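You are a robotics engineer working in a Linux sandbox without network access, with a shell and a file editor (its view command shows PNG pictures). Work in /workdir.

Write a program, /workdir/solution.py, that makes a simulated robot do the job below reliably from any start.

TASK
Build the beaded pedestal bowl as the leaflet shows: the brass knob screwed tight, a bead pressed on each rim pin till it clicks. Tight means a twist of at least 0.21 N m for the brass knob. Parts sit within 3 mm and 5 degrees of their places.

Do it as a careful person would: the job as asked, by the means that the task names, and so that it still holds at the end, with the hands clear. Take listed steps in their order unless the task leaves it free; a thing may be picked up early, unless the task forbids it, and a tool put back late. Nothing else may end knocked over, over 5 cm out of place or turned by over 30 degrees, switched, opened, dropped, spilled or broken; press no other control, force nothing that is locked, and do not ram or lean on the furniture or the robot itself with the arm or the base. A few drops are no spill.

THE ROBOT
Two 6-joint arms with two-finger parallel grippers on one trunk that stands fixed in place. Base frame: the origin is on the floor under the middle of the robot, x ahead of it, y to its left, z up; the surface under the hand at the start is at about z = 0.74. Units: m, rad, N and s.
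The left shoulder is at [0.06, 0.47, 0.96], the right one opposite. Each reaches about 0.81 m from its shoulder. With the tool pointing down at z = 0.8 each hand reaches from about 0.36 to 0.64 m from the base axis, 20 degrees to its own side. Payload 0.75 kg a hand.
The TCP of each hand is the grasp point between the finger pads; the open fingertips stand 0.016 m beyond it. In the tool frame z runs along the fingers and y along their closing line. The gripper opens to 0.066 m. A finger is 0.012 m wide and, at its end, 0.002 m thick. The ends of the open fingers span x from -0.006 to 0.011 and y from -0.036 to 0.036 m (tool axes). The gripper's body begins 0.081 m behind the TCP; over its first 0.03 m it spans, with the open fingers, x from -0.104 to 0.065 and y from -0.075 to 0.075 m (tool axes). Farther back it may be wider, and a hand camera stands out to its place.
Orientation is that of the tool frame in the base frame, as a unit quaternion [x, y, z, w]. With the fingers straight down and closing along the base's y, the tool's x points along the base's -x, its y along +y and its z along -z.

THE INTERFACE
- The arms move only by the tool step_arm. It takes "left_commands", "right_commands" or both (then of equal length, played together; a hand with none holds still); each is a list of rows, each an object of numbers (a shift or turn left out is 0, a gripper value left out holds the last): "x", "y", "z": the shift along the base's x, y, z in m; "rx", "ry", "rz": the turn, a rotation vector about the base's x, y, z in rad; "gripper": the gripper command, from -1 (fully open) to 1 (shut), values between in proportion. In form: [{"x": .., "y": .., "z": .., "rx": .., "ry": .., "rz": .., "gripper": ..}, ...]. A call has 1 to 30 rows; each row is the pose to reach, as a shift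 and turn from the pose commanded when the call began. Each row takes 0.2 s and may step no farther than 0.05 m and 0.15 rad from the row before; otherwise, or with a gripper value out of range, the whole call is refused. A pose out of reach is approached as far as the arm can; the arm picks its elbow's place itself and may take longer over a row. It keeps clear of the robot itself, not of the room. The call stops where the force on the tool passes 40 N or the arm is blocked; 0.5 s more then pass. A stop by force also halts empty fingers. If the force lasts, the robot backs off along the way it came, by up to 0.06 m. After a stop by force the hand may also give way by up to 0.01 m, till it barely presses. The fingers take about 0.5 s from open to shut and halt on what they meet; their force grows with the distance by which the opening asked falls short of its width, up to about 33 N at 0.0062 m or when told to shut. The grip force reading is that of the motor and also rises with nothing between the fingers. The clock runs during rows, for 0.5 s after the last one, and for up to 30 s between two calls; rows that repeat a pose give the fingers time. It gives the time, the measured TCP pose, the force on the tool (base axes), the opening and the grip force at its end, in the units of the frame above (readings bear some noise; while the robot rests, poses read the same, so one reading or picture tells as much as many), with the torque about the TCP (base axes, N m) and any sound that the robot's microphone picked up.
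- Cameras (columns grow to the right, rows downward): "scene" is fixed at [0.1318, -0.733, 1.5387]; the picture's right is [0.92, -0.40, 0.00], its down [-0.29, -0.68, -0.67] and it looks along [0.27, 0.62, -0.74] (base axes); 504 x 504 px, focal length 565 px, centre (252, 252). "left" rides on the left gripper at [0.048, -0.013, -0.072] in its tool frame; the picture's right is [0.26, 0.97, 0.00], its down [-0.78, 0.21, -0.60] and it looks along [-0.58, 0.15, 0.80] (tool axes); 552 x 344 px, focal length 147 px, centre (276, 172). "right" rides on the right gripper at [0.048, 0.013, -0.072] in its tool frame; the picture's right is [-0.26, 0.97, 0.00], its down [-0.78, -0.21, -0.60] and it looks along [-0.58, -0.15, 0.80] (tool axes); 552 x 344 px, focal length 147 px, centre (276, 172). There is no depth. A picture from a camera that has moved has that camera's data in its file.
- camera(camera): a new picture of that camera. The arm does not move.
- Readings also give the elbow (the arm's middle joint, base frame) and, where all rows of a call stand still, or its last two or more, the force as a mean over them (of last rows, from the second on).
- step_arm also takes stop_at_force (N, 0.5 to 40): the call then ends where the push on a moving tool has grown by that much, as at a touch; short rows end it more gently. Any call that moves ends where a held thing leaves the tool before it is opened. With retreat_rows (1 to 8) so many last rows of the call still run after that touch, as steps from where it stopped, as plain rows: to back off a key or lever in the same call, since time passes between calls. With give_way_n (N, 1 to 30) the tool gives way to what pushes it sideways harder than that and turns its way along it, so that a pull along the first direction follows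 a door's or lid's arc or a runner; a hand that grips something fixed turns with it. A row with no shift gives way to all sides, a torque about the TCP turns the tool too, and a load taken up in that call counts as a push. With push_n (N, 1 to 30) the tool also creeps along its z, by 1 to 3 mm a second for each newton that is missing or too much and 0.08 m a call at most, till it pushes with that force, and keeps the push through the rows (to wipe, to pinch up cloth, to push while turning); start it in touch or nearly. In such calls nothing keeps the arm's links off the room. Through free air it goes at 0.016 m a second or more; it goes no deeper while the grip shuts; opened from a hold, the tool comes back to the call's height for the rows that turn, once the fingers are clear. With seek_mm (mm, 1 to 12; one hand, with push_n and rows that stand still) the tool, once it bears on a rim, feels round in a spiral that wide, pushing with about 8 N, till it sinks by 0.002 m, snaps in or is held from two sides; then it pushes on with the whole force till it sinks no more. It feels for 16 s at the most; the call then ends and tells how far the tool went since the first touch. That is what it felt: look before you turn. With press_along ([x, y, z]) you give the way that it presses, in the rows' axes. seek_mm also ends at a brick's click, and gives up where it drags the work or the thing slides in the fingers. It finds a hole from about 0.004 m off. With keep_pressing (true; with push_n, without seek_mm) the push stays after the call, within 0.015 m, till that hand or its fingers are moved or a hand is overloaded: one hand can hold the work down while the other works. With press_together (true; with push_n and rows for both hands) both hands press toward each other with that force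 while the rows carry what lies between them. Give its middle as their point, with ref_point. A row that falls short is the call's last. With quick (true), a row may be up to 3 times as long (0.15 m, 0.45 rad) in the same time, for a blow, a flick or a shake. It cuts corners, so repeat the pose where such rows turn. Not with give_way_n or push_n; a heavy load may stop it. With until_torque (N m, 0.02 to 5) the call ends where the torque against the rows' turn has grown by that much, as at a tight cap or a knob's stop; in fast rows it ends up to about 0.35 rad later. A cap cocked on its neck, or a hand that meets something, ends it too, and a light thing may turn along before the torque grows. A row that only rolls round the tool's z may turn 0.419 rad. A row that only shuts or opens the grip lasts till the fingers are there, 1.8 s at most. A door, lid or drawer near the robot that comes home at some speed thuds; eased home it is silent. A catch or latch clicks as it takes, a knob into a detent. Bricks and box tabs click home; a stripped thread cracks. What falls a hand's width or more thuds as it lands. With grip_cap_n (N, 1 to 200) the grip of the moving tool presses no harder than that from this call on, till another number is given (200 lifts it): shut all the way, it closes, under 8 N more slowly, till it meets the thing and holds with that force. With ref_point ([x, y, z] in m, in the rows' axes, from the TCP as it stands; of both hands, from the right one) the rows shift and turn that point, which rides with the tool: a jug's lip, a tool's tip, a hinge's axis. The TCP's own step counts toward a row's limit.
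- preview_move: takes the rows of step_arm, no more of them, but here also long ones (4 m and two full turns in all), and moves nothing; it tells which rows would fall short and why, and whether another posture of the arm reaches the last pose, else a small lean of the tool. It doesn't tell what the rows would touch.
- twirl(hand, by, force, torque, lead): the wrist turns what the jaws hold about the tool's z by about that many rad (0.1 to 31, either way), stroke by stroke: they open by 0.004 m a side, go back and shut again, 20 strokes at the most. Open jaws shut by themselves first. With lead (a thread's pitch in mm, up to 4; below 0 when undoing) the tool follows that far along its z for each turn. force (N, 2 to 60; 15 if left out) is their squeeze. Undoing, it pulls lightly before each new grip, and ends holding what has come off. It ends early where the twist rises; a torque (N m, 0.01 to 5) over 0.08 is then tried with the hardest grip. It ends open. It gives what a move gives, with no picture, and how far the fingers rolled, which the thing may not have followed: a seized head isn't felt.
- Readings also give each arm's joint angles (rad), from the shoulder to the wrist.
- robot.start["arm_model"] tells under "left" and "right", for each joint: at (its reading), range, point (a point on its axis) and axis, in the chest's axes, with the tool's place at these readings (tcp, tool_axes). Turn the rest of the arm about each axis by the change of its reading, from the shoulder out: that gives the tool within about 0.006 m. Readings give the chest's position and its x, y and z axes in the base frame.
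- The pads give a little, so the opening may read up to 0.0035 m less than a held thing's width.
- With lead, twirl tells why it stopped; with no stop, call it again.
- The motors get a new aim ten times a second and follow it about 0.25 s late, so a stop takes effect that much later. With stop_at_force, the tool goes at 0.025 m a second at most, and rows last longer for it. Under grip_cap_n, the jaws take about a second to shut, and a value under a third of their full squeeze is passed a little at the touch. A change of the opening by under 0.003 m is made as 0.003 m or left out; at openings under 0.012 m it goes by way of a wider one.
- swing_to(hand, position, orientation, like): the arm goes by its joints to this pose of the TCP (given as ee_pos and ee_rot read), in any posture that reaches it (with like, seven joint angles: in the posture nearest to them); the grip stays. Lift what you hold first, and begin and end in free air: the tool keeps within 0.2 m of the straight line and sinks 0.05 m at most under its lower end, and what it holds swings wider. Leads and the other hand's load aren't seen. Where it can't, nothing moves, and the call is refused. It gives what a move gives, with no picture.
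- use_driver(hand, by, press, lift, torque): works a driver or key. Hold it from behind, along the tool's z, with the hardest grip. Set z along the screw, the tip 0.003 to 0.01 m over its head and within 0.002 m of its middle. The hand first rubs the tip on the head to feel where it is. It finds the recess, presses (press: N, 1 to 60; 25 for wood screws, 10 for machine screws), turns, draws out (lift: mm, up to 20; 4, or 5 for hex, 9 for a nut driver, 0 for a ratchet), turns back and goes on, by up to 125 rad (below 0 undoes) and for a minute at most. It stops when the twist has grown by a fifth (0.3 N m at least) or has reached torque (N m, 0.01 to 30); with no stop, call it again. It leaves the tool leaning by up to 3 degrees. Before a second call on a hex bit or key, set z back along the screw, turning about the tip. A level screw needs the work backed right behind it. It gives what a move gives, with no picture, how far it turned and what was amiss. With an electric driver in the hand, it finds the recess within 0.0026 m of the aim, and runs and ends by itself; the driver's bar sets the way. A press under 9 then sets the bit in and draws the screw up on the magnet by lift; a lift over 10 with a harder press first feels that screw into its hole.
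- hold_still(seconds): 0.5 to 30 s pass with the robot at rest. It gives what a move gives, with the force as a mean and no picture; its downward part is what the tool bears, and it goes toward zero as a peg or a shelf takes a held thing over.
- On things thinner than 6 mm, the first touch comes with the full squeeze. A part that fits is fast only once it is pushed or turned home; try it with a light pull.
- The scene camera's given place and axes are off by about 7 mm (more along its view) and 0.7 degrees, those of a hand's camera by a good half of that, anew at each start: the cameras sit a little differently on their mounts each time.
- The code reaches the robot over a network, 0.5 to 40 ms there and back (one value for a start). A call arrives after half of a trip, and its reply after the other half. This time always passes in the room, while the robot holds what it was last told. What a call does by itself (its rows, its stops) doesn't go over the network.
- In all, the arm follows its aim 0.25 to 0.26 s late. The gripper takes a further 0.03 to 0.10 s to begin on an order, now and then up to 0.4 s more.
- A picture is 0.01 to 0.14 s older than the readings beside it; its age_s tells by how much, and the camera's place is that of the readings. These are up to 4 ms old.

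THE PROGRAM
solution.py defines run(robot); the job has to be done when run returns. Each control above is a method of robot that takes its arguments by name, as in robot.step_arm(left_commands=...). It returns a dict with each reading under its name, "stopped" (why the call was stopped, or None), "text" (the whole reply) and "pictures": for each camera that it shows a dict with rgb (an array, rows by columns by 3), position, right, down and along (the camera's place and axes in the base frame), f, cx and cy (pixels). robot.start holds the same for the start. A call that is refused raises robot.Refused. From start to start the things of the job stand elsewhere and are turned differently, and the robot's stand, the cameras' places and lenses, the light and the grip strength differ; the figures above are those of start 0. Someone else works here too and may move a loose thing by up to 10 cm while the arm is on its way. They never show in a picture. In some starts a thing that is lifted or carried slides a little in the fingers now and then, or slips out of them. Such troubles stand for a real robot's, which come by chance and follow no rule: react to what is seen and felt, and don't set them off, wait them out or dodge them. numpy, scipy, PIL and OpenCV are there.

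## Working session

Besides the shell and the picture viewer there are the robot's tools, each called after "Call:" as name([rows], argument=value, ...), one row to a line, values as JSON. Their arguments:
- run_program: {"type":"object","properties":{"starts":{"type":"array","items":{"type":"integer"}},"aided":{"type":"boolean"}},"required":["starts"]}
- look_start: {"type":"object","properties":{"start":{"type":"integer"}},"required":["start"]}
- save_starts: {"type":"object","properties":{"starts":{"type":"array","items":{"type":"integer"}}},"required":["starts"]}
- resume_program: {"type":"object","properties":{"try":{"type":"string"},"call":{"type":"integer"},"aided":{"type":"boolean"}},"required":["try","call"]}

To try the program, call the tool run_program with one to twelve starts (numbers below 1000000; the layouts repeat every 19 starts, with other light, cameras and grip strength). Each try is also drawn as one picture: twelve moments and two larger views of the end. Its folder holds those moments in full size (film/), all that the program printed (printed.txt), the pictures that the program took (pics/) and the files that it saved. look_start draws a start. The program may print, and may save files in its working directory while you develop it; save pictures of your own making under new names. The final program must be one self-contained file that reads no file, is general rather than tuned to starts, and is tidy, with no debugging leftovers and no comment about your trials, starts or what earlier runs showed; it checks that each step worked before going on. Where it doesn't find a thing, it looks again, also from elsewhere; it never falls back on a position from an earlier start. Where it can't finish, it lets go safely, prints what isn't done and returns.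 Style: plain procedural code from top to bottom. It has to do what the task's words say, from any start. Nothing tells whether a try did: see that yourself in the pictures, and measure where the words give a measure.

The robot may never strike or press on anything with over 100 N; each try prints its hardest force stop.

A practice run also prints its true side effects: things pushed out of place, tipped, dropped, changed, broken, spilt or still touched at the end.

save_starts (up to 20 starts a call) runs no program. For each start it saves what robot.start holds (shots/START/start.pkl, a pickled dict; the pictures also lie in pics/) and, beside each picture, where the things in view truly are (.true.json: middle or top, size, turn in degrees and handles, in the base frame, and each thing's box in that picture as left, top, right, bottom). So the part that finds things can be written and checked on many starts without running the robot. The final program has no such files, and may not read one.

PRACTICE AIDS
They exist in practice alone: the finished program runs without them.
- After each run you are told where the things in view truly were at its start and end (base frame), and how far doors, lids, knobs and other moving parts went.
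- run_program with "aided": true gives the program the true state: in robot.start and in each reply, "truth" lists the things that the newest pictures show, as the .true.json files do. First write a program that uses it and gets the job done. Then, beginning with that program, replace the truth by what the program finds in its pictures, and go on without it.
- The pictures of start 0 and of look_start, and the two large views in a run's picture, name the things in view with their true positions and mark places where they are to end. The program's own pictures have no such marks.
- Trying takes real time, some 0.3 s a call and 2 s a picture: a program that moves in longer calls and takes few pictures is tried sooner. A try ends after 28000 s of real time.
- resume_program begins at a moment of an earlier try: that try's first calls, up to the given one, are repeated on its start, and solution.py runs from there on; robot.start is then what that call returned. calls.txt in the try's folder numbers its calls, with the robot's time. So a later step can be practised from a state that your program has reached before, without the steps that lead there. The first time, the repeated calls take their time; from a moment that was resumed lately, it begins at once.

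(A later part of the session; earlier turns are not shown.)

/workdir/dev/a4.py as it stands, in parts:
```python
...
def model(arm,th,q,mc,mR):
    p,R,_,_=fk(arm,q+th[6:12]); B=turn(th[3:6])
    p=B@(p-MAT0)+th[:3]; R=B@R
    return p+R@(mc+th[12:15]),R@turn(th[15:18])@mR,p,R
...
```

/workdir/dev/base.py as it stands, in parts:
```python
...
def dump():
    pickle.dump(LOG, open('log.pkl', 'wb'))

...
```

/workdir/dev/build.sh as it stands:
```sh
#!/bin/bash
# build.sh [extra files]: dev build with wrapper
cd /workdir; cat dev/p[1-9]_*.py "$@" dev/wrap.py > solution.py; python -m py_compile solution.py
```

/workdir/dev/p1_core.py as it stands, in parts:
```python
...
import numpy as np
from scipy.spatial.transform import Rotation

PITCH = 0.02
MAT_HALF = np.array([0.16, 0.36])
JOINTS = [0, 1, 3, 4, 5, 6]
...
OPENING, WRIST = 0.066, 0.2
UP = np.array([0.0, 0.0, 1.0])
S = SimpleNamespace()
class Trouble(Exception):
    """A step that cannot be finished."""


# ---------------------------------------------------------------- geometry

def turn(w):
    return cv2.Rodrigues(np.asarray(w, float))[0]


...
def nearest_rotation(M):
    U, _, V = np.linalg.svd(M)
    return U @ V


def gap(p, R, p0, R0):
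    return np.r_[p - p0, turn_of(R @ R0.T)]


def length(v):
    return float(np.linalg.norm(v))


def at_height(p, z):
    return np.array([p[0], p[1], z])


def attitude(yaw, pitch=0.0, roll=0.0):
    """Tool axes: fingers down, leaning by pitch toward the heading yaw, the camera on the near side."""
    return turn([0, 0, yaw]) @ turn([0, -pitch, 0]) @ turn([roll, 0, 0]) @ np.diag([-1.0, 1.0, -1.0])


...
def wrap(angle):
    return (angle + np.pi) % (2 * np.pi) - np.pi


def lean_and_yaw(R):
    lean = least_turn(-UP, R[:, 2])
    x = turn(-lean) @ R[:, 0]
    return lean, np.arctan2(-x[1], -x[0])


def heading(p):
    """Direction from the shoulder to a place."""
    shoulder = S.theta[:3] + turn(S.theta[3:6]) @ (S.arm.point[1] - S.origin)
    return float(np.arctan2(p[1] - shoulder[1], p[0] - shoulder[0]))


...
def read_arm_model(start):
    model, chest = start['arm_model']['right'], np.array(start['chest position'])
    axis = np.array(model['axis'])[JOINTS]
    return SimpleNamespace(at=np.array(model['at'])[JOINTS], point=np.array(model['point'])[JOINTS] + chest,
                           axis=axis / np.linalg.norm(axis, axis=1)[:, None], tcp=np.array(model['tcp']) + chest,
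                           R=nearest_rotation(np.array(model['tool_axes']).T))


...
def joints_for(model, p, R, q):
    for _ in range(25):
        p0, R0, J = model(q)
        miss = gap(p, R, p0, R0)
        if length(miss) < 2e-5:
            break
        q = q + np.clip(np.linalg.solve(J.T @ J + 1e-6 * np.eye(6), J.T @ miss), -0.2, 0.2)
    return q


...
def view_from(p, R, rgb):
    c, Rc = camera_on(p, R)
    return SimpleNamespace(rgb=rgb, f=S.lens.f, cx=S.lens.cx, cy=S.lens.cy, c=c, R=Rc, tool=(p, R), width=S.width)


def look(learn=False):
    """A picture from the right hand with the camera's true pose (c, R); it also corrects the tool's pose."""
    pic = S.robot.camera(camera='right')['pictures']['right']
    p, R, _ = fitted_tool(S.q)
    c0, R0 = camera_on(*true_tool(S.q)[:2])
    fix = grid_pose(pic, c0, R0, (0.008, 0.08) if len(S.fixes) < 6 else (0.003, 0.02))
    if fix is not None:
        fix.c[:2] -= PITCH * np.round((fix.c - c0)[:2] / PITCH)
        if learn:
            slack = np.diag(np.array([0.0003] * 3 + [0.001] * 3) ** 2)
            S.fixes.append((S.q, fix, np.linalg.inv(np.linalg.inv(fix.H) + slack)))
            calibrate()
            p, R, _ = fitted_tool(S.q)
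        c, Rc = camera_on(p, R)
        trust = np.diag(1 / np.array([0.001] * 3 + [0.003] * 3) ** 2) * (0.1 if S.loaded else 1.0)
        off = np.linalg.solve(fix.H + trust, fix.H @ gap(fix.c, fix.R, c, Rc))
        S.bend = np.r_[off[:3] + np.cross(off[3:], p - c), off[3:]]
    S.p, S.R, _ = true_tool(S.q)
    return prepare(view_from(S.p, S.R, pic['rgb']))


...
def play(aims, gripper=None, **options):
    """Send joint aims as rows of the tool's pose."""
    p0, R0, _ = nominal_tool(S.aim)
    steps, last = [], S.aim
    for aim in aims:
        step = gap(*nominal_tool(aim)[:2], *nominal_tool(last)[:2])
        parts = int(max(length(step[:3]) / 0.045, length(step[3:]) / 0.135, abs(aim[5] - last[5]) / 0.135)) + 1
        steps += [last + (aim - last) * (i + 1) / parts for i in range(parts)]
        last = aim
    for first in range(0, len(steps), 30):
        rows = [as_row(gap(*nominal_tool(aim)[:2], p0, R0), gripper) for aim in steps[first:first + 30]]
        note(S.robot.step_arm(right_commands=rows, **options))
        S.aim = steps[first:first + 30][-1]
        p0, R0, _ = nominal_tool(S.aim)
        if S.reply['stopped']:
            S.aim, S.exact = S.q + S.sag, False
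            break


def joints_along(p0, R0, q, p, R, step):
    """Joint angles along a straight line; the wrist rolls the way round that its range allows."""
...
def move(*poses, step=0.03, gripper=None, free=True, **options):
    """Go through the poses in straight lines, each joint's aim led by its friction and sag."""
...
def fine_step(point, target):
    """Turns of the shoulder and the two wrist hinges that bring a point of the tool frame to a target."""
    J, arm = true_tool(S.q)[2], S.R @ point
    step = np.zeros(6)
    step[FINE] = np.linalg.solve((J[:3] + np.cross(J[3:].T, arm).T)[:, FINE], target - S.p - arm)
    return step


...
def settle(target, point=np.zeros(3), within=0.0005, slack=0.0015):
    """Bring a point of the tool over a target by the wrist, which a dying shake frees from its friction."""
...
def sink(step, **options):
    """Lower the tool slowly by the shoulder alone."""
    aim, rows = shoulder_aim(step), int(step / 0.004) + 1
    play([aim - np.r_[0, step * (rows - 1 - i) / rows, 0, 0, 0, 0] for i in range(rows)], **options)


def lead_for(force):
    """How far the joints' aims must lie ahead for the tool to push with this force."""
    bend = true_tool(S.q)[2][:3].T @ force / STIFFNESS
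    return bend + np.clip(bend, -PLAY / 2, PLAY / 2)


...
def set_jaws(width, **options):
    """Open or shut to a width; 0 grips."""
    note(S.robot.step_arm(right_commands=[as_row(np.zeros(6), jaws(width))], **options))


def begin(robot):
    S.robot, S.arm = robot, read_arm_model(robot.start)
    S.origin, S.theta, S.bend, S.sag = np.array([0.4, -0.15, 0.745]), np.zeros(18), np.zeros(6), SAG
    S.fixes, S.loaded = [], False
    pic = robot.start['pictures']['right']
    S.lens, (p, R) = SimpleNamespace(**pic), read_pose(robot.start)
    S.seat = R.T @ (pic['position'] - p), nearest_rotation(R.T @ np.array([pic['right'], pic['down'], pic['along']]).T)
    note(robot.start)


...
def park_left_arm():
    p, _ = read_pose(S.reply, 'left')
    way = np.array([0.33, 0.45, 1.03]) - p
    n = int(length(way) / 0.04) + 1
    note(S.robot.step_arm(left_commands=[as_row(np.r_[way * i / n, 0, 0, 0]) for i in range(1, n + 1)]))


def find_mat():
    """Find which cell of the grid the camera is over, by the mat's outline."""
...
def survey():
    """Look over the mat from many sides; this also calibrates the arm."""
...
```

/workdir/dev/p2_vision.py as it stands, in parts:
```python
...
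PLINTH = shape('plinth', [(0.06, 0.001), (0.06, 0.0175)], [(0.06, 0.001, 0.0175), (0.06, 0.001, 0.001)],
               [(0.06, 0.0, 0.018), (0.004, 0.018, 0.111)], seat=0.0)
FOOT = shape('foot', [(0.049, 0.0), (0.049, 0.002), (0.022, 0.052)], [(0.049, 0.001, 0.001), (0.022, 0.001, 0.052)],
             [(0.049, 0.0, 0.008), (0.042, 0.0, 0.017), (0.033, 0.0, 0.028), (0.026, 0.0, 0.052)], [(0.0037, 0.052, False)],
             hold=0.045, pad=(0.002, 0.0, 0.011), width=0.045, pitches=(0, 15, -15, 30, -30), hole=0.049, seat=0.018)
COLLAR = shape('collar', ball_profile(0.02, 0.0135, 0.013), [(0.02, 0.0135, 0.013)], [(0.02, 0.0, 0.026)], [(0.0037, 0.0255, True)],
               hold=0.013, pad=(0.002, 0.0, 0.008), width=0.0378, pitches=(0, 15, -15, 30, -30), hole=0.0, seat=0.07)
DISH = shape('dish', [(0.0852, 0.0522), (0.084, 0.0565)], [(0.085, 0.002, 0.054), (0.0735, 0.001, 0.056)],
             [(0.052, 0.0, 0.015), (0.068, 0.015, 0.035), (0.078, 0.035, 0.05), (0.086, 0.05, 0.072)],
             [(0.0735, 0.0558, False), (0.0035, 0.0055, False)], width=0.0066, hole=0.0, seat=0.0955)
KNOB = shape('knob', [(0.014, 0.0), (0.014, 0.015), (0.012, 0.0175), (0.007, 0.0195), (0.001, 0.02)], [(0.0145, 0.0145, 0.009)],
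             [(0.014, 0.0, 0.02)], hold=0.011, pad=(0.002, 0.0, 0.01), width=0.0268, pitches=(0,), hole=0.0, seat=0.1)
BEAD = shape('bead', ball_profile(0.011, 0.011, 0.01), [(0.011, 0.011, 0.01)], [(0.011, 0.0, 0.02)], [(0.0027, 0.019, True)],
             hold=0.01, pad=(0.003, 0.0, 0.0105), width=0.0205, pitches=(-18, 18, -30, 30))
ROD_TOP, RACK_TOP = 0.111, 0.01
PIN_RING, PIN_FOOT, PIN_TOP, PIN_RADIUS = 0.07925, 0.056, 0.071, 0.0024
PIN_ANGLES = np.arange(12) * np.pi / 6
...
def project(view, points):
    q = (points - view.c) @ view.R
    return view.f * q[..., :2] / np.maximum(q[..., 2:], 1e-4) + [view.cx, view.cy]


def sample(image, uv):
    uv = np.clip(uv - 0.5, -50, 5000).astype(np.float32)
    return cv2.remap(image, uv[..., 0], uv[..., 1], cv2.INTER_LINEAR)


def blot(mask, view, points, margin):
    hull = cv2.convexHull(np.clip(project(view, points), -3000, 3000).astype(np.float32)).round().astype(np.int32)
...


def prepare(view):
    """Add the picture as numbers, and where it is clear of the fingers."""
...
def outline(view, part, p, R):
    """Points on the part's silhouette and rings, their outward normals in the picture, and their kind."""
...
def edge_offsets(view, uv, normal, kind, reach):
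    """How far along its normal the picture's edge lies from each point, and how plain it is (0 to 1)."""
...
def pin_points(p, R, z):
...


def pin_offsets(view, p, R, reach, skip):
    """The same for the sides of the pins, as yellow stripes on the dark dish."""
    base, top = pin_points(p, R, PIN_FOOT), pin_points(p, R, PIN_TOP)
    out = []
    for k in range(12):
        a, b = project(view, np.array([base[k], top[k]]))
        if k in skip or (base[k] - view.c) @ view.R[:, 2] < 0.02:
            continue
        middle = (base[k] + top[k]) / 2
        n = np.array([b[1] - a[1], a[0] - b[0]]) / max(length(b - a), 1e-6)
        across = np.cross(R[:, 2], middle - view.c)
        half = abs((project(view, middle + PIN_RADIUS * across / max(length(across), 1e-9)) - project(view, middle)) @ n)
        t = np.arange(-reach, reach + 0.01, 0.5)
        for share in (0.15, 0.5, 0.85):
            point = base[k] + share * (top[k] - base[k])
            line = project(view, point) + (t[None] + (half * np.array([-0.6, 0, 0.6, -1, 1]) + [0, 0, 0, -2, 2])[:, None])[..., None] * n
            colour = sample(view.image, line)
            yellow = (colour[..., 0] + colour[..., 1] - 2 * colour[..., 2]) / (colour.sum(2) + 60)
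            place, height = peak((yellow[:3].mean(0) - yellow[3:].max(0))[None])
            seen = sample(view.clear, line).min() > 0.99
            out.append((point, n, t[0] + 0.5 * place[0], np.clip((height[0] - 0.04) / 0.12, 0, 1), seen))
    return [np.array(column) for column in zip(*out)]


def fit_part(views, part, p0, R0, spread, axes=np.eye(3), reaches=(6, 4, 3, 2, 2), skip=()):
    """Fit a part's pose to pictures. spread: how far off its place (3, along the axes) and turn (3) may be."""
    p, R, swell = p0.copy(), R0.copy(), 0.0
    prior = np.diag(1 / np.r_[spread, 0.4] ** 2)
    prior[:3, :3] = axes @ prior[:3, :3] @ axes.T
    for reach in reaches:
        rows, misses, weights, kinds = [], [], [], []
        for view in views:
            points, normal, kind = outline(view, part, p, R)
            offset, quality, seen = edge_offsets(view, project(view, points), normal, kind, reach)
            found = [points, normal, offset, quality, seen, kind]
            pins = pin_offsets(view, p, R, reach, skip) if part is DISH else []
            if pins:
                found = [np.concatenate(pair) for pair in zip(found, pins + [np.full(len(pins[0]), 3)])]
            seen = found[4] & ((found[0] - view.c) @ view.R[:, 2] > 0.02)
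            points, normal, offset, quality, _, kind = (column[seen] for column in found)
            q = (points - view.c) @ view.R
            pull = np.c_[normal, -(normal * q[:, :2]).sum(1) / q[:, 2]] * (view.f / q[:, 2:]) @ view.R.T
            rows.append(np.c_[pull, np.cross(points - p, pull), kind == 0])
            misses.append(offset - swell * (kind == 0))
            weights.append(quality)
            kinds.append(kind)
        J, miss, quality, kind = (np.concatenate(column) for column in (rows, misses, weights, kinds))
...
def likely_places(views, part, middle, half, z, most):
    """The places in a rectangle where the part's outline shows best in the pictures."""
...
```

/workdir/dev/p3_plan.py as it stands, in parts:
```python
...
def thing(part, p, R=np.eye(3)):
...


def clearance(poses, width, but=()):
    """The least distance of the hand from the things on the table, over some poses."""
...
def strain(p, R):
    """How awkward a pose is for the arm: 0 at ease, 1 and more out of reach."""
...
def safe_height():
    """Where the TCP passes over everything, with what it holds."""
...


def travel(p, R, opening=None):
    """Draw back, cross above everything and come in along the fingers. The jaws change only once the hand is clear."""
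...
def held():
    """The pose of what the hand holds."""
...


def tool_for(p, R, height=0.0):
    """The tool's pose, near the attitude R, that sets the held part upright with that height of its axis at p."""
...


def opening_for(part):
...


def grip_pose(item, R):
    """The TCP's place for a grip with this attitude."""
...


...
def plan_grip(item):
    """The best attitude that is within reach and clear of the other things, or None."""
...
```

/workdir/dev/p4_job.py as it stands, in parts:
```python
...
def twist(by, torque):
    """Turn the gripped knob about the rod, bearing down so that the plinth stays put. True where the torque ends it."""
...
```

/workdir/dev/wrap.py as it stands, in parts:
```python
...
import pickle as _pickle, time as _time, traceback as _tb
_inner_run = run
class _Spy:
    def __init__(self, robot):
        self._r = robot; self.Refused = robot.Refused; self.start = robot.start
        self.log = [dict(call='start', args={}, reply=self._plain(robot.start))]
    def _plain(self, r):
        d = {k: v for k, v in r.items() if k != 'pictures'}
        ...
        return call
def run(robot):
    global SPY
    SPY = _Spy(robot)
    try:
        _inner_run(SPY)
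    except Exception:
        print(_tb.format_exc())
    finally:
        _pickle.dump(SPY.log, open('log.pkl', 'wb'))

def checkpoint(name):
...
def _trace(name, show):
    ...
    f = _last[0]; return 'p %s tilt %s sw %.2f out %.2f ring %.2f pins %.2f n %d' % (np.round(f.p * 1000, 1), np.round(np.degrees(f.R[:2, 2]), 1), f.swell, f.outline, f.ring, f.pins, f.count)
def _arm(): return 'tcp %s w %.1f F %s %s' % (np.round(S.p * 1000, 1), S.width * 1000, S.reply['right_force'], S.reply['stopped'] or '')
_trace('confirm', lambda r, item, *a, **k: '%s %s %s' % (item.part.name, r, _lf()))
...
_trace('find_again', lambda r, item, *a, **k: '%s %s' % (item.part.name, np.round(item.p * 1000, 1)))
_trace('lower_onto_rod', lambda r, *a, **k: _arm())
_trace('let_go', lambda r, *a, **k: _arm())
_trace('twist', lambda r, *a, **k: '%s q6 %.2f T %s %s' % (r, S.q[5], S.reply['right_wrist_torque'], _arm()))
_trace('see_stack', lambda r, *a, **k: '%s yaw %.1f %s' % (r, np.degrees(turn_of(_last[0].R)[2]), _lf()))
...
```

```bash
cd /workdir && python - <<'EOF'
s=open('dev/p1_core.py').read()
s=s.replace('''from scipy.spatial.transform import Rotation
''','''from scipy.optimize import lsq_linear
from scipy.spatial.transform import Rotation
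''')
s=s.replace('''    """A step that cannot be finished."""
''','''    """A step that cannot be finished."""


class Dropped(Trouble):
    """A part is no longer in the hand, nor where it belongs."""
''')
s=s.replace('''    axis = np.array(model['axis'])[JOINTS]
''','''    axis, (low, high) = np.array(model['axis'])[JOINTS], np.array(model['range'])[JOINTS].T
    low[2] = 0.25   # the elbow stays a little bent
''')
s=s.replace('''                           R=nearest_rotation(np.array(model['tool_axes']).T))''','''                           R=nearest_rotation(np.array(model['tool_axes']).T), low=low + 0.02, high=high - 0.02)''')
s=s.replace('''    for _ in range(25):
        p0, R0, J = model(q)
        miss = gap(p, R, p0, R0)
        if length(miss) < 2e-5:
            break
        q = q + np.clip(np.linalg.solve(J.T @ J + 1e-6 * np.eye(6), J.T @ miss), -0.2, 0.2)
    return q
''','''    """Joint angles for a pose; out of reach, the attitude gives way before the place."""
    weight, q = np.array([1.0, 1.0, 1.0, 0.03, 0.03, 0.03]), np.clip(q, S.arm.low, S.arm.high)
    for _ in range(25):
        p0, R0, J = model(q)
        bounds = np.maximum(S.arm.low - q, -0.2), np.minimum(S.arm.high - q, 0.2)
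        step = lsq_linear(J * weight[:, None], gap(p, R, p0, R0) * weight, bounds, method='bvls').x
        q = q + step
        if length(step) < 5e-4:
            break
    return q
''')
s=s.replace('''        if S.reply['stopped']:
            S.aim, S.exact = S.q + S.sag, False
            break
''','''        if S.reply['stopped']:
            S.aim, S.exact = S.q + S.sag, False
            break
    if S.carried and S.width < 0.5 * S.carried.part.width:
        raise Dropped('the %s slipped out of the fingers' % S.carried.part.name)
''')
s=s.replace('''    S.fixes, S.loaded = [], False
''','''    S.fixes, S.things, S.beads, S.carried = [], [], {}, None
''')
s=s.replace("(0.1 if S.loaded else 1.0)","(0.1 if S.carried and S.carried.part is not BEAD else 1.0)")
open('dev/p1_core.py','w').write(s)

s=open('dev/p2_vision.py').read()
s=s.replace("[(0.0852, 0.0522), (0.084, 0.0565)]","[(0.0851, 0.0518), (0.0848, 0.0564)]").replace("(0.0035, 0.0055, False)]","(0.0035, 0.0042, False)]")
s=s.replace("PIN_RING, PIN_FOOT, PIN_TOP, PIN_RADIUS = 0.07925, 0.056, 0.071, 0.0024","PIN_RING, PIN_FOOT, PIN_TOP, PIN_RADIUS, BEAD_SEAT = 0.079, 0.056, 0.071, 0.0022, 0.057")
s=s.replace("def pin_offsets(view, p, R, reach, skip):","def pin_offsets(view, p, R, reach):").replace("if k in skip or (base[k]","if (base[k]")
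s=s.replace("np.clip((height[0] - 0.04) / 0.12, 0, 1), seen))","np.clip((height[0] - 0.04) / 0.12, 0, 1), seen, 3))")
s=s.replace('''    return [np.array(column) for column in zip(*out)]
''','''    return [[np.array(column) for column in zip(*out)]] if out else []


def without(view, parts):
    """The view with these (part, p, R) blotted out."""
    view = SimpleNamespace(**{**vars(view), 'clear': view.clear.copy()})
    for part, p, R in parts:
        blot(view.clear, view, p + part.bulk @ R.T, 2)
    return view


def features(view, part, p, R, reach, beads=()):
    """A part's edge points with normal, offset, plainness, whether in sight, and kind (3: pins and the beads on them)."""
    seats = pin_points(p, R, BEAD_SEAT)[list(beads)]
    bare = without(view, [(BEAD, seat, R) for seat in seats]) if beads else view
    points, normal, kind = outline(view, part, p, R)
    found = [[points, normal, *edge_offsets(bare, project(view, points), normal, kind, reach), kind]]
    if part is DISH:
        found += pin_offsets(bare, p, R, reach)
    for seat in seats:
        columns = [column[::3] for column in features(view, BEAD, seat, R, reach)]
        found.append(columns[:5] + [np.full(len(columns[0]), 3)])
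    return [np.concatenate(column) for column in zip(*found)]
''')
s=s.replace("reaches=(6, 4, 3, 2, 2), skip=()):","reaches=(6, 4, 3, 2, 2), beads=()):")
a=s.index("            points, normal, kind = outline(view, part, p, R)\n            offset, quality, seen = edge_offsets")
b=s.index("            seen = found[4] &")
s=s[:a]+"            found = features(view, part, p, R, reach, beads)\n"+s[b:]
open('dev/p2_vision.py','w').write(s)
EOF
git init -q . 2>/dev/null; mv dev/p4_job.py dev/old_p4.txt
cat > dev/p4_find.py <<'EOF'


# ---------------------------------------------------------------- finding

LEVELS = np.array([0.0, RACK_TOP, -0.006])   # mat, rack, table


def convincing(fit, least=0.6):
    return fit.outline > least and not np.fmax(fit.ring, fit.pins) < 0.5 and fit.count >= 10 and abs(fit.swell) < 0.7


def best_fit(fits):
    return max(fits, key=lambda fit: fit.count)


def yaw_of(R):
    return float(np.arctan2(R[1, 0], R[0, 0]))


def find_all(views, part, middle, half, heights, most):
    """Fits of the part wherever it shows in a rectangle, the plainest first."""
    fits = []
    for z in heights:
        for p, score in likely_places(views, part, middle, half, z, most + 3):
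            if score > 0.25:
                turns = np.arange(-2, 2) * np.pi / 24 if part is DISH else [0.0]
                spread = [0.004, 0.004, 0.002, 1e-4, 1e-4, 0.05 if part is DISH else 1e-4]
                fits.append(best_fit(fit_part(views, part, p, turn(a * UP), spread) for a in turns))
    found = []
    for fit in sorted(fits, key=lambda fit: -fit.outline):
        if convincing(fit) and all(length(fit.p - other.p) > 1.5 * part.radius for other in found):
            fit.p = at_height(fit.p, LEVELS[abs(LEVELS - fit.p[2]).argmin()])
            found.append(fit)
    return found[:most]


def take_stock(views):
    for part in (PLINTH, FOOT, COLLAR, DISH, KNOB, BEAD):
        for fit in find_all(views, part, (0.0, 0.0), MAT_HALF + 0.05, [RACK_TOP if part is BEAD else 0.0], 12 if part is BEAD else 1):
            thing(part, fit.p, fit.R)
    S.plinth, S.dish = loose(PLINTH)[0], loose(DISH)[0]
    S.plinth.placed = True


def loose(part):
    return [t for t in S.things if t.part is part and not t.placed]


def confirm(item, view):
    """Is the thing still where it was? If so, its place is brought up to date."""
    fit = fit_part([view], item.part, item.p, item.R, [0.003, 0.003, 0.0002, 1e-4, 1e-4, 0.02 if item.part is DISH else 1e-4])
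    if convincing(fit, 0.55):
        item.p, item.R = at_height(fit.p, item.p[2]), fit.R
    return convincing(fit, 0.55)


def find_again(item):
    views = []
    for yaw in (-0.9, 0.0, 0.9):
        R = attitude(heading(item.p) + yaw, 0.1)
        travel(at_height(item.p, safe_height()) + 0.06 * R[:, 0], R, OPENING)
        views.append(look(learn=True))
    others = [t for t in S.things if t is not item]
    for fit in find_all(views, item.part, item.p[:2], (0.13, 0.13), LEVELS[:2 if item.part is BEAD else 1], len(loose(item.part))):
        if all(length(fit.p - t.p) > 0.015 for t in others):
            item.p, item.R = fit.p, fit.R
            return
    raise Trouble('the %s was not found' % item.part.name)


def see_held(view):
    """Measure how the part sits in the hand."""
    part, (p, R) = S.carried.part, held()
    if part is DISH:
        starts = [turn(S.R @ [x, y, 0.0]) for x in (0.0, -0.07, 0.07) for y in (0.0, -0.05, 0.05)]
        fit = best_fit(fit_part([view], part, S.p + T @ (p - S.p), T @ R, [0.003] * 3 + [0.05] * 3) for T in starts)
    else:
        fit = fit_part([view], part, p, R, [0.0015, 0.0005, 0.0012] + [0.01 if part is KNOB else 0.04] * 2 + [1e-4], S.R)
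    found = fit.outline > 0.5 and fit.count >= 15 and abs(fit.swell) < 0.7
    if found:
        S.held = S.R.T @ (fit.p - S.p), S.R.T @ fit.R
    return found


def marker():
    """The part by which the bowl's place is measured."""
    return S.dish if S.dish.placed else S.plinth


def shift_stack(p, R):
    marker().p, marker().R = p, R
    for t in S.things:
        if t.placed:
            t.p = at_height(p, t.p[2])
    for k, bead in S.beads.items():
        bead.p = pin_points(S.dish.p, S.dish.R, BEAD_SEAT)[k]


def past_load(view):
    """The view without what the hand holds and what stands on the marker."""
    p, R = view.tool
    load = [(S.carried.part, p + R @ S.held[0], R @ S.held[1])] if S.carried else []
    return without(view, load + [(t.part, t.p, t.R) for t in S.things if t.placed and t.part is not BEAD and t.p[2] > marker().p[2]])


def see_stack(view):
    """Measure where the bowl stands. False where the view does not show it there."""
    part, p, R, view = marker().part, marker().p, marker().R, past_load(view)
    if part is DISH:
        fits = (fit_part([view], part, p, turn(np.radians(a) * UP) @ R, [0.003, 0.003, 0.0005, 0.003, 0.003, 0.03], beads=S.beads)
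                for a in (0, 3, -3, 6, -6, 9, -9, 12, -12))
        fit = next((fit for fit in fits if fit.pins > 0.6 and not fit.outline < 0.5 and fit.count >= 30), None)
    else:
        fit = fit_part([view], part, p, R, [0.003, 0.003, 0.0001, 1e-4, 1e-4, 1e-4])
        fit = fit if fit.outline > 0.6 and fit.count >= 20 else None
    if fit and (part is DISH or length(fit.p - p) > 0.001):
        shift_stack(at_height(fit.p, part.seat), turn(yaw_of(fit.R) * UP))
    return fit is not None


def vantages(R):
    """Places over the table from which the camera sees the bowl past the fingers and their load, the best first."""
    rim, out = marker().p + marker().part.skin @ marker().R.T, []
    for x, y in np.mgrid[-0.16:0.17:0.04, -0.16:0.17:0.04].reshape(2, -1).T:
        p = at_height(marker().p + [x, y, 0.0], safe_height())
        view = past_load(prepare(view_from(p, R, S.lens.rgb)))
        seen = sample(view.clear, project(view, rim)[None]).mean()
        effort = strain(p, R) if seen > 0.2 else 1.0
        if effort < 0.9:
            out.append((effort - 2 * seen + 4 * np.hypot(x, y) + length(p - S.p), p))
    return [p for _, p in sorted(out, key=lambda choice: choice[0])]


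def check_stack(R):
    """Make sure of the bowl's place before a part is brought to it."""
    for p in vantages(R)[:3]:
        travel(p, R)
        view = look(learn=S.carried.part is BEAD)
        see_held(view)
        if see_stack(view):
            return
    raise Trouble('the bowl is not where it was')
EOF
cat > dev/p5_job.py <<'EOF'


# ---------------------------------------------------------------- handling

STROKE, THREAD = 2.4, 0.001                    # the wrist's roll to either side, the thread's pitch
SNUG, TWISTS = 0.16, (0.32, 0.29, 0.26, 0.24)  # torque that ends a stroke; torques asked of the knob, grip after grip
FINGER_END, BEAD_PROUD = np.array([0.003, 0.0, 0.016]), 0.007   # a loose bead's top stands so far over its pin


def fetch(item):
    """Pick a thing up; it is looked at again until the moment that the jaws shut."""
    part = item.part
    for _ in range(6):
        R = plan_grip(item)
        if R is None:
            raise Trouble('there is no way to grip the ' + part.name)
        travel(grip_pose(item, R) - 0.04 * R[:, 2], R, opening_for(part))
        if confirm(item, look(learn=True)):
            move((grip_pose(item, R), R), step=0.012)
            if confirm(item, look()):
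                settle(grip_pose(item, R), within=0.0007)
                set_jaws(0.0)
                if abs(S.width - part.width) < 0.003:
                    S.carried, S.held = item, (S.R.T @ (item.p - S.p), S.R.T @ item.R)
                    if part is not DISH:
                        S.held[0][1] = -part.hold * S.held[1][1, 2]
                    move((S.p + 0.025 * UP, R), step=0.012)
                    see_held(look())
                    return
                set_jaws(opening_for(part))
        find_again(item)
    raise Trouble('the %s could not be picked up' % part.name)


def let_go():
    item, S.carried = S.carried, None
    item.p, item.R = held()
    set_jaws(opening_for(item.part))


def thread_on(tip, height, depth):
    """From just above, lower the held part's hole (at that height of its axis) over a tip. True where it went on."""
    hole = S.held[0] + height * S.held[1][:, 2]
    settle(tip, hole, 0.0004, slack=1.0)
    for _ in range(2):
        sink(fine_step(hole, tip - depth * UP)[1])
        if (S.p + S.R @ hole)[2] < tip[2] - 0.55 * depth:
            return True
    return False


def lower_onto(tip, R, height, depth):
    """Bring the held part's hole down over the rod or a pin; tip() gives its end. After a miss, try round about."""
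    for attempt in range(9):
        aside = 0.0012 * (attempt > 1) * np.array([np.cos(2.4 * attempt), np.sin(2.4 * attempt), 0.0])
        if attempt % 3 == 0:
            check_stack(R)
            travel(*tool_for(tip() + 0.018 * UP, R))
        see_held(look())
        move(tool_for(tip() + 0.005 * UP, R, height), step=0.005)
        view = look()
        see_held(view)
        if S.dish.placed:
            see_stack(view)
        if thread_on(tip() + aside, height, depth):
            return
        move(tool_for(tip() + 0.018 * UP, R, height), free=False)
    raise Trouble('the %s would not go on' % S.carried.part.name)


def rod_tip():
    return at_height(S.plinth.p, ROD_TOP)


def stack(item):
    """Slide a part down the rod, turned as the plinth is."""
    fetch(item)
    R = turn(-wrap(12 * yaw_of(held()[1])) / 12 * UP) @ S.R
    lower_onto(rod_tip, R, item.part.hole, 0.007)
    p, R = tool_for(at_height(S.plinth.p, item.part.seat), R)
    if S.p[2] > p[2] + 0.008:
        move((p + 0.006 * UP, R), step=0.005, free=False)
    move((p - 0.002 * UP, R), step=0.002, free=False)
    let_go()
    item.p, item.R, item.placed = at_height(S.plinth.p, item.part.seat), turn(yaw_of(item.R) * UP), True


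def bearing_down(turns):
    """Aims that turn the gripped knob about the rod and bear down on it, so that the plinth stays put."""
    yaw, q, lead, aims = lean_and_yaw(S.R)[1], S.q, lead_for(-7 * UP), []
    for by in turns:
        R = attitude(yaw - by)
        q = joints_for(true_tool, at_height(S.plinth.p - R @ KNOB.pad, S.p[2]), R, q)
        aims.append(q + S.sag + lead)
    return aims


def stroke():
    """Turn the knob as far as the wrist goes. True where it came snug on the way."""
    by = STROKE - S.q[5]
    aims = bearing_down(np.linspace(0.0, by, int(by / 0.12) + 2))
    play(aims[:1])
    play(aims[1:], until_torque=SNUG)
    return 'torque' in (S.reply['stopped'] or '')


def withstands(torque):
    """Turn on in small steps. True once the knob has borne the torque twice, at rest."""
    play(bearing_down([0.0]))
    borne = 0
    for _ in range(14):
        play([S.aim + [0.0, 0.0, 0.0, 0.0, 0.0, 0.04]])
        borne += S.reply['right_wrist_torque'][2] > torque
        if borne == 2:
            return True
    return False


def grip_knob_anew(item):
    R = attitude(heading(S.plinth.p) + STROKE)
    set_jaws(opening_for(KNOB))
    play([joints_for(true_tool, S.p + 0.006 * UP, S.R, S.q) + S.sag])
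    play([np.r_[S.aim[:5], -STROKE]])
    settle(grip_pose(item, R) + 0.001 * UP, slack=0.001)
    set_jaws(0.0)
    if abs(S.width - KNOB.width) > 0.003:
        raise Trouble('the knob is not between the fingers')


def screw_down(item):
    """Run the knob down its thread in strokes, then tighten it till it withstands the twist."""
    fetch(item)
    lower_onto(rod_tip, attitude(heading(S.plinth.p) + STROKE), 0.0, 0.007)
    S.carried, item.R, item.placed = None, np.eye(3), True
    sunk, twists = 0.0, list(TWISTS)
    for _ in range(14):
        start, snug = S.q[5], stroke()
        sunk += THREAD * (S.q[5] - start) / (2 * np.pi)
        item.p = at_height(S.plinth.p, max(KNOB.seat + 0.005 - sunk, KNOB.seat))
        grip_knob_anew(item)
        if snug and withstands(twists.pop(0) if len(twists) > 1 else twists[0]):
            set_jaws(opening_for(KNOB))
            return
    set_jaws(opening_for(KNOB))
    raise Trouble('the knob did not come tight')


def pin_tip(k):
    return pin_points(S.dish.p, S.dish.R, PIN_TOP)[k]


def plan_pin(k):
    """The best attitude for setting the held bead on a pin."""
    tip, best, least = pin_tip(k), None, np.inf
    upright = tool_for(tip, S.R)[1]
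    for a in np.arange(24) * np.pi / 12:
        R = turn(a * UP) @ upright
        p = tip - (PIN_TOP - PIN_FOOT) * UP - R @ S.held[0]
        room = clearance([(p, R), (p + 0.015 * UP, R)], opening_for(BEAD), [S.carried, S.dish])
        cost = max(strain(p, R), strain(p + 0.045 * UP, R)) + 100 * max(0.008 - room, 0.0) + 0.1 * abs(wrap(a))
        if cost < least:
            best, least = R, cost
    return best


def set_bead(item, k):
    fetch(item)
    lower_onto(lambda: pin_tip(k), plan_pin(k), 0.0, 0.011)
    let_go()
    item.placed, S.beads[k] = True, item
    shift_stack(S.dish.p, S.dish.R)


def plan_press(top):
    """The attitude for pressing on a bead: the fingers' ends level, the camera on the side of the dish."""
    choices = [(attitude(heading(top) - hand * np.pi / 2, 0.0, hand * lean), lean) for hand in (1, -1) for lean in (0.0, 0.12, 0.25, 0.35)]
    return min(choices, key=lambda c: strain(top + 0.035 * UP - c[0] @ FINGER_END, c[0]) + 1.5 * c[1] + c[0][:, 0] @ (top - S.dish.p))[0]


def press_bead(k):
    """Press on the bead with the shut fingers, harder and harder till it clicks. A lean inward keeps the bowl from tipping."""
    for _ in range(2):
        R = plan_press(pin_tip(k) + BEAD_PROUD * UP)
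        travel(pin_tip(k) + (BEAD_PROUD + 0.012) * UP - R @ FINGER_END, R, 0.0)
        see_stack(look(learn=True))
        top, inward = pin_tip(k) + BEAD_PROUD * UP, at_height(S.dish.p - pin_tip(k), 0.0) / PIN_RING
        settle(top, FINGER_END, 0.0008, slack=1.0)
        sink(fine_step(FINGER_END, top - 0.002 * UP)[1])
        for force in range(5, 34, 4):
            if 'heard' in S.reply or S.reply['stopped']:
                break
            q = joints_for(true_tool, at_height(top, (S.p + S.R @ FINGER_END)[2]) - S.R @ FINGER_END, S.R, S.q)
            play([q + S.sag + lead_for(force * (0.1 * inward - UP))] * 2)
        clicked = 'snap' in str(S.reply.get('heard'))
        move((S.p + 0.02 * UP, S.R), free=False)
        if clicked:
            return
    raise Trouble('a bead did not click')


def run(robot):
    begin(robot)
    park_left_arm()
    find_mat()
    take_stock(survey())
    checkpoint('stock')
    for part in (FOOT, COLLAR, DISH):
        stack(loose(part)[0])
    checkpoint('dish')
    screw_down(loose(KNOB)[0])
    checkpoint('knob')
    for k in (0, 3, 6, 9, 1, 2, 4, 5, 7, 8, 10, 11)[:NBEADS]:
        set_bead(max(loose(BEAD), key=lambda t: length(t.p - S.plinth.p)), k)
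        press_bead(k)
        checkpoint('bead%d' % k)
    travel(np.array([-0.05, -0.2, 0.25]), attitude(0.0), OPENING)
EOF
python - <<'EOF'
s=open('/workdir/dev/wrap.py').read()
s=s.replace("_trace('lower_onto_rod', lambda r, *a, **k: _arm())\n","")
s=s.replace("_trace('twist', lambda r, *a, **k:","_trace('withstands', lambda r, *a: '%s %s %s' % (r, [e['reply']['right_wrist_torque'][2] for e in SPY.log[-15:] if e['call'] == 'step_arm'], _arm()))\n_trace('stroke', lambda r, *a, **k:")
s=s.replace("% (np.round(S.p * 1000, 1), S.width * 1000, S.reply['right_force'], S.reply['stopped'] or '')","% (np.round(S.p * 1000, 1), S.width * 1000, S.reply['right_force'], 'STOP' if S.reply['stopped'] else '')")
s=s.replace("def run(robot):\n    global SPY","NBEADS = 2\ndef run(robot):\n    global SPY\n    t0 = _time.time()")
s=s.replace("        _pickle.dump(SPY.log, open('log.pkl', 'wb'))","        _pickle.dump(SPY.log, open('log.pkl', 'wb')); print('wall %.0f cpu %.0f' % (_time.time() - t0, _time.process_time()))")
# keep the printed tail short: traces go to a file
s=s.replace("_inner_run = run\n","_inner_run = run\n_out = open('trace.txt', 'w', buffering=1); _print = print\ndef print(*a, **k):\n    _print(*a, file=_out)\n    if str(a[0]).startswith(('Traceback', 'wall', 'Not done', 'Done')): _print(str(a[0])[-300:])\n")
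open('/workdir/dev/wrap.py','w').write(s)
EOF
rm -rf .git; dev/build.sh && rm -f trace.txt
```

```text
(no output)
```

Call:
run_program(starts=[0,4,5,7,8,14])

```text
start 0: the program ran to its end; ended at 529 s after 305 calls; force stops 0; side effects: none; picture: runs/030_start0/film.png
truly, at the start (base frame, m): marble plinth middle [0.453, -0.147, 0.801], turned -90.0 degrees; flared foot middle [0.318, -0.022, 0.772], turned -90.0 degrees; wooden collar middle [0.303, -0.117, 0.759], turned -90.0 degrees; fluted dish middle [0.453, 0.108, 0.781], turned -90.0 degrees; brass knob middle [0.303, -0.197, 0.756], turned -90.0 degrees; rim bead middle [0.313, -0.287, 0.766], turned -90.0 degrees; rim bead middle [0.313, -0.339, 0.766], turned -90.0 degrees; rim bead middle [0.313, -0.391, 0.766], turned -90.0 degrees; rim bead middle [0.313, -0.443, 0.766], turned -90.0 degrees; rim bead middle [0.383, -0.287, 0.766], turned -90.0 degrees; rim bead middle [0.383, -0.339, 0.766], turned -90.0 degrees; rim bead middle [0.383, -0.391, 0.766], turned -90.0 degrees; rim bead middle [0.383, -0.443, 0.766], turned -90.0 degrees; rim bead middle [0.453, -0.287, 0.766], turned -90.0 degrees; rim bead middle [0.453, -0.339, 0.766], turned -90.0 degrees; rim bead middle [0.453, -0.391, 0.766], turned -90.0 degrees
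truly, at the end (base frame, m): marble plinth middle [0.453, -0.148, 0.801], turned -91.0 degrees; flared foot middle [0.453, -0.148, 0.79], turned -90.0 degrees; wooden collar middle [0.453, -0.148, 0.829], turned -91.0 degrees; fluted dish middle [0.453, -0.148, 0.877], turned -91.0 degrees; brass knob middle [0.453, -0.148, 0.856], turned -66.0 degrees; rim bead middle [0.313, -0.287, 0.766], turned -90.0 degrees; rim bead middle [0.313, -0.339, 0.766], turned -90.0 degrees; rim bead middle [0.313, -0.391, 0.766], turned -90.0 degrees; rim bead middle [0.532, -0.149, 0.909], turned -152.0 degrees; rim bead middle [0.383, -0.287, 0.766], turned -90.0 degrees; rim bead middle [0.383, -0.339, 0.766], turned -90.0 degrees; rim bead middle [0.383, -0.391, 0.766], turned -90.0 degrees; rim bead middle [0.455, -0.069, 0.909], turned -91.0 degrees; rim bead middle [0.453, -0.287, 0.766], turned -90.0 degrees; rim bead middle [0.453, -0.339, 0.766], turned -90.0 degrees; rim bead middle [0.453, -0.391, 0.766], turned -90.0 degrees
wall 816 cpu 26

start 4: the program ran to its end; ended at 509 s after 296 calls; force stops 0; side effects: none; picture: runs/030_start4/film.png
truly, at the start (base frame, m): marble plinth middle [0.453, -0.16, 0.801], turned -89.0 degrees; flared foot middle [0.316, -0.037, 0.772], turned -89.0 degrees; wooden collar middle [0.303, -0.132, 0.759], turned -89.0 degrees; fluted dish middle [0.449, 0.095, 0.781], turned -89.0 degrees; brass knob middle [0.304, -0.212, 0.756], turned -89.0 degrees; rim bead middle [0.315, -0.302, 0.766], turned -89.0 degrees; rim bead middle [0.316, -0.354, 0.766], turned -89.0 degrees; rim bead middle [0.317, -0.406, 0.766], turned -89.0 degrees; rim bead middle [0.318, -0.458, 0.766], turned -89.0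 degrees; rim bead middle [0.385, -0.301, 0.766], turned -89.0 degrees; rim bead middle [0.386, -0.353, 0.766], turned -89.0 degrees; rim bead middle [0.387, -0.405, 0.766], turned -89.0 degrees; rim bead middle [0.388, -0.457, 0.766], turned -89.0 degrees; rim bead middle [0.455, -0.3, 0.766], turned -89.0 degrees; rim bead middle [0.456, -0.352, 0.766], turned -89.0 degrees; rim bead middle [0.457, -0.404, 0.766], turned -89.0 degrees
truly, at the end (base frame, m): marble plinth middle [0.452, -0.162, 0.801], turned -90.0 degrees; flared foot middle [0.452, -0.162, 0.79], turned -90.0 degrees; wooden collar middle [0.452, -0.161, 0.829], turned -91.0 degrees; fluted dish middle [0.452, -0.161, 0.877], turned -90.0 degrees; brass knob middle [0.452, -0.162, 0.856], turned -65.0 degrees; rim bead middle [0.315, -0.302, 0.766], turned -89.0 degrees; rim bead middle [0.316, -0.354, 0.766], turned -89.0 degrees; rim bead middle [0.317, -0.406, 0.766], turned -89.0 degrees; rim bead middle [0.531, -0.161, 0.909], turned -136.0 degrees; rim bead middle [0.385, -0.301, 0.766], turned -89.0 degrees; rim bead middle [0.386, -0.353, 0.766], turned -89.0 degrees; rim bead middle [0.387, -0.405, 0.766], turned -89.0 degrees; rim bead middle [0.452, -0.082, 0.909], turned -89.0 degrees; rim bead middle [0.455, -0.3, 0.766], turned -89.0 degrees; rim bead middle [0.456, -0.352, 0.766], turned -89.0 degrees; rim bead middle [0.457, -0.404, 0.766], turned -89.0 degrees
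wall 785 cpu 26

start 5: the program ran to its end; ended at 580 s after 374 calls; force stops 0; side effects: none; picture: runs/030_start5/film.png
truly, at the start (base frame, m): marble plinth middle [0.453, -0.147, 0.801], turned -90.0 degrees; flared foot middle [0.318, -0.022, 0.772], turned -90.0 degrees; wooden collar middle [0.303, -0.117, 0.759], turned -90.0 degrees; fluted dish middle [0.453, 0.108, 0.781], turned -90.0 degrees; brass knob middle [0.303, -0.197, 0.756], turned -90.0 degrees; rim bead middle [0.313, -0.287, 0.766], turned -90.0 degrees; rim bead middle [0.313, -0.339, 0.766], turned -90.0 degrees; rim bead middle [0.313, -0.391, 0.766], turned -90.0 degrees; rim bead middle [0.313, -0.443, 0.766], turned -90.0 degrees; rim bead middle [0.383, -0.287, 0.766], turned -90.0 degrees; rim bead middle [0.383, -0.339, 0.766], turned -90.0 degrees; rim bead middle [0.383, -0.391, 0.766], turned -90.0 degrees; rim bead middle [0.383, -0.443, 0.766], turned -90.0 degrees; rim bead middle [0.453, -0.287, 0.766], turned -90.0 degrees; rim bead middle [0.453, -0.339, 0.766], turned -90.0 degrees; rim bead middle [0.453, -0.391, 0.766], turned -90.0 degrees
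truly, at the end (base frame, m): marble plinth middle [0.458, -0.149, 0.801], turned -92.0 degrees; flared foot middle [0.458, -0.149, 0.79], turned -91.0 degrees; wooden collar middle [0.458, -0.149, 0.829], turned -92.0 degrees; fluted dish middle [0.458, -0.149, 0.877], turned -92.0 degrees; brass knob middle [0.458, -0.149, 0.856], turned -68.0 degrees; rim bead middle [0.313, -0.287, 0.766], turned -90.0 degrees; rim bead middle [0.313, -0.339, 0.766], turned -90.0 degrees; rim bead middle [0.313, -0.391, 0.766], turned -90.0 degrees; rim bead middle [0.537, -0.152, 0.909], turned -164.0 degrees; rim bead middle [0.383, -0.287, 0.766], turned -90.0 degrees; rim bead middle [0.383, -0.339, 0.766], turned -90.0 degrees; rim bead middle [0.383, -0.391, 0.766], turned -90.0 degrees; rim bead middle [0.461, -0.07, 0.909], turned -88.0 degrees; rim bead middle [0.453, -0.287, 0.766], turned -90.0 degrees; rim bead middle [0.453, -0.339, 0.766], turned -90.0 degrees; rim bead middle [0.453, -0.391, 0.766], turned -90.0 degrees
wall 973 cpu 28

start 7: the program ran to its end; ended at 534 s after 308 calls; force stops 0; side effects: none; picture: runs/030_start7/film.png
truly, at the start (base frame, m): marble plinth middle [0.456, -0.136, 0.801], turned -90.0 degrees; flared foot middle [0.321, -0.012, 0.772], turned -90.0 degrees; wooden collar middle [0.306, -0.107, 0.759], turned -90.0 degrees; fluted dish middle [0.455, 0.119, 0.781], turned -90.0 degrees; brass knob middle [0.307, -0.187, 0.756], turned -90.0 degrees; rim bead middle [0.317, -0.277, 0.766], turned -90.0 degrees; rim bead middle [0.317, -0.329, 0.766], turned -90.0 degrees; rim bead middle [0.317, -0.381, 0.766], turned -90.0 degrees; rim bead middle [0.318, -0.433, 0.766], turned -90.0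 degrees; rim bead middle [0.387, -0.276, 0.766], turned -90.0 degrees; rim bead middle [0.387, -0.328, 0.766], turned -90.0 degrees; rim bead middle [0.387, -0.38, 0.766], turned -90.0 degrees; rim bead middle [0.388, -0.432, 0.766], turned -90.0 degrees; rim bead middle [0.457, -0.276, 0.766], turned -90.0 degrees; rim bead middle [0.457, -0.328, 0.766], turned -90.0 degrees; rim bead middle [0.457, -0.38, 0.766], turned -90.0 degrees
truly, at the end (base frame, m): marble plinth middle [0.456, -0.136, 0.801], turned -90.0 degrees; flared foot middle [0.456, -0.135, 0.79], turned -89.0 degrees; wooden collar middle [0.456, -0.136, 0.829], turned -89.0 degrees; fluted dish middle [0.455, -0.136, 0.877], turned -91.0 degrees; brass knob middle [0.456, -0.136, 0.856], turned -79.0 degrees; rim bead middle [0.317, -0.277, 0.766], turned -90.0 degrees; rim bead middle [0.317, -0.329, 0.766], turned -90.0 degrees; rim bead middle [0.318, -0.381, 0.766], turned -90.0 degrees; rim bead middle [0.534, -0.137, 0.909], turned -135.0 degrees; rim bead middle [0.387, -0.276, 0.766], turned -90.0 degrees; rim bead middle [0.387, -0.328, 0.766], turned -90.0 degrees; rim bead middle [0.388, -0.38, 0.766], turned -90.0 degrees; rim bead middle [0.456, -0.057, 0.909], turned -108.0 degrees; rim bead middle [0.457, -0.276, 0.766], turned -90.0 degrees; rim bead middle [0.457, -0.328, 0.766], turned -90.0 degrees; rim bead middle [0.458, -0.38, 0.766], turned -90.0 degrees
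wall 798 cpu 27

start 8: the program ran to its end; ended at 607 s after 381 calls; force stops 0; side effects: none; picture: runs/030_start8/film.png
truly, at the start (base frame, m): marble plinth middle [0.444, -0.169, 0.801], turned -87.0 degrees; flared foot middle [0.303, -0.051, 0.772], turned -87.0 degrees; wooden collar middle [0.293, -0.146, 0.759], turned -87.0 degrees; fluted dish middle [0.432, 0.086, 0.781], turned -87.0 degrees; brass knob middle [0.296, -0.226, 0.756], turned -87.0 degrees; rim bead middle [0.311, -0.316, 0.766], turned -87.0 degrees; rim bead middle [0.313, -0.367, 0.766], turned -87.0 degrees; rim bead middle [0.316, -0.419, 0.766], turned -87.0 degrees; rim bead middle [0.318, -0.471, 0.766], turned -87.0 degrees; rim bead middle [0.381, -0.312, 0.766], turned -87.0 degrees; rim bead middle [0.383, -0.364, 0.766], turned -87.0 degrees; rim bead middle [0.386, -0.416, 0.766], turned -87.0 degrees; rim bead middle [0.388, -0.468, 0.766], turned -87.0 degrees; rim bead middle [0.451, -0.309, 0.766], turned -87.0 degrees; rim bead middle [0.453, -0.361, 0.766], turned -87.0 degrees; rim bead middle [0.456, -0.413, 0.766], turned -87.0 degrees
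truly, at the end (base frame, m): marble plinth middle [0.443, -0.171, 0.801], turned -89.0 degrees; flared foot middle [0.443, -0.17, 0.79], turned -88.0 degrees; wooden collar middle [0.443, -0.17, 0.829], turned -90.0 degrees; fluted dish middle [0.442, -0.171, 0.877], turned -90.0 degrees; brass knob middle [0.443, -0.171, 0.856], turned -64.0 degrees; rim bead middle [0.311, -0.316, 0.766], turned -87.0 degrees; rim bead middle [0.313, -0.368, 0.766], turned -87.0 degrees; rim bead middle [0.316, -0.42, 0.766], turned -87.0 degrees; rim bead middle [0.521, -0.171, 0.909], turned -105.0 degrees; rim bead middle [0.381, -0.312, 0.766], turned -87.0 degrees; rim bead middle [0.383, -0.364, 0.766], turned -87.0 degrees; rim bead middle [0.386, -0.416, 0.766], turned -87.0 degrees; rim bead middle [0.442, -0.092, 0.909], turned -88.0 degrees; rim bead middle [0.451, -0.309, 0.766], turned -87.0 degrees; rim bead middle [0.453, -0.361, 0.766], turned -87.0 degrees; rim bead middle [0.456, -0.413, 0.766], turned -87.0 degrees
wall 939 cpu 26

start 14: the program ran to its end; ended at 540 s after 310 calls; force stops 0; side effects: none; picture: runs/030_start14/film.png
truly, at the start (base frame, m): marble plinth middle [0.453, -0.147, 0.801], turned -90.0 degrees; flared foot middle [0.318, -0.022, 0.772], turned -90.0 degrees; wooden collar middle [0.303, -0.117, 0.759], turned -90.0 degrees; fluted dish middle [0.453, 0.108, 0.781], turned -90.0 degrees; brass knob middle [0.303, -0.197, 0.756], turned -90.0 degrees; rim bead middle [0.313, -0.287, 0.766], turned -90.0 degrees; rim bead middle [0.313, -0.339, 0.766], turned -90.0 degrees; rim bead middle [0.313, -0.391, 0.766], turned -90.0 degrees; rim bead middle [0.313, -0.443, 0.766], turned -90.0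 degrees; rim bead middle [0.383, -0.287, 0.766], turned -90.0 degrees; rim bead middle [0.383, -0.339, 0.766], turned -90.0 degrees; rim bead middle [0.383, -0.391, 0.766], turned -90.0 degrees; rim bead middle [0.383, -0.443, 0.766], turned -90.0 degrees; rim bead middle [0.453, -0.287, 0.766], turned -90.0 degrees; rim bead middle [0.453, -0.339, 0.766], turned -90.0 degrees; rim bead middle [0.453, -0.391, 0.766], turned -90.0 degrees
truly, at the end (base frame, m): marble plinth middle [0.452, -0.146, 0.801], turned -89.0 degrees; flared foot middle [0.452, -0.146, 0.79], turned -90.0 degrees; wooden collar middle [0.452, -0.146, 0.829], turned -89.0 degrees; fluted dish middle [0.452, -0.146, 0.877], turned -89.0 degrees; brass knob middle [0.452, -0.146, 0.856], turned -64.0 degrees; rim bead middle [0.313, -0.287, 0.766], turned -90.0 degrees; rim bead middle [0.313, -0.339, 0.766], turned -90.0 degrees; rim bead middle [0.313, -0.391, 0.766], turned -90.0 degrees; rim bead middle [0.531, -0.145, 0.909], turned -165.0 degrees; rim bead middle [0.383, -0.287, 0.766], turned -90.0 degrees; rim bead middle [0.383, -0.339, 0.766], turned -90.0 degrees; rim bead middle [0.383, -0.391, 0.766], turned -90.0 degrees; rim bead middle [0.451, -0.067, 0.909], turned -92.0 degrees; rim bead middle [0.453, -0.287, 0.766], turned -90.0 degrees; rim bead middle [0.453, -0.339, 0.766], turned -90.0 degrees; rim bead middle [0.453, -0.391, 0.766], turned -90.0 degrees
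wall 834 cpu 29
```

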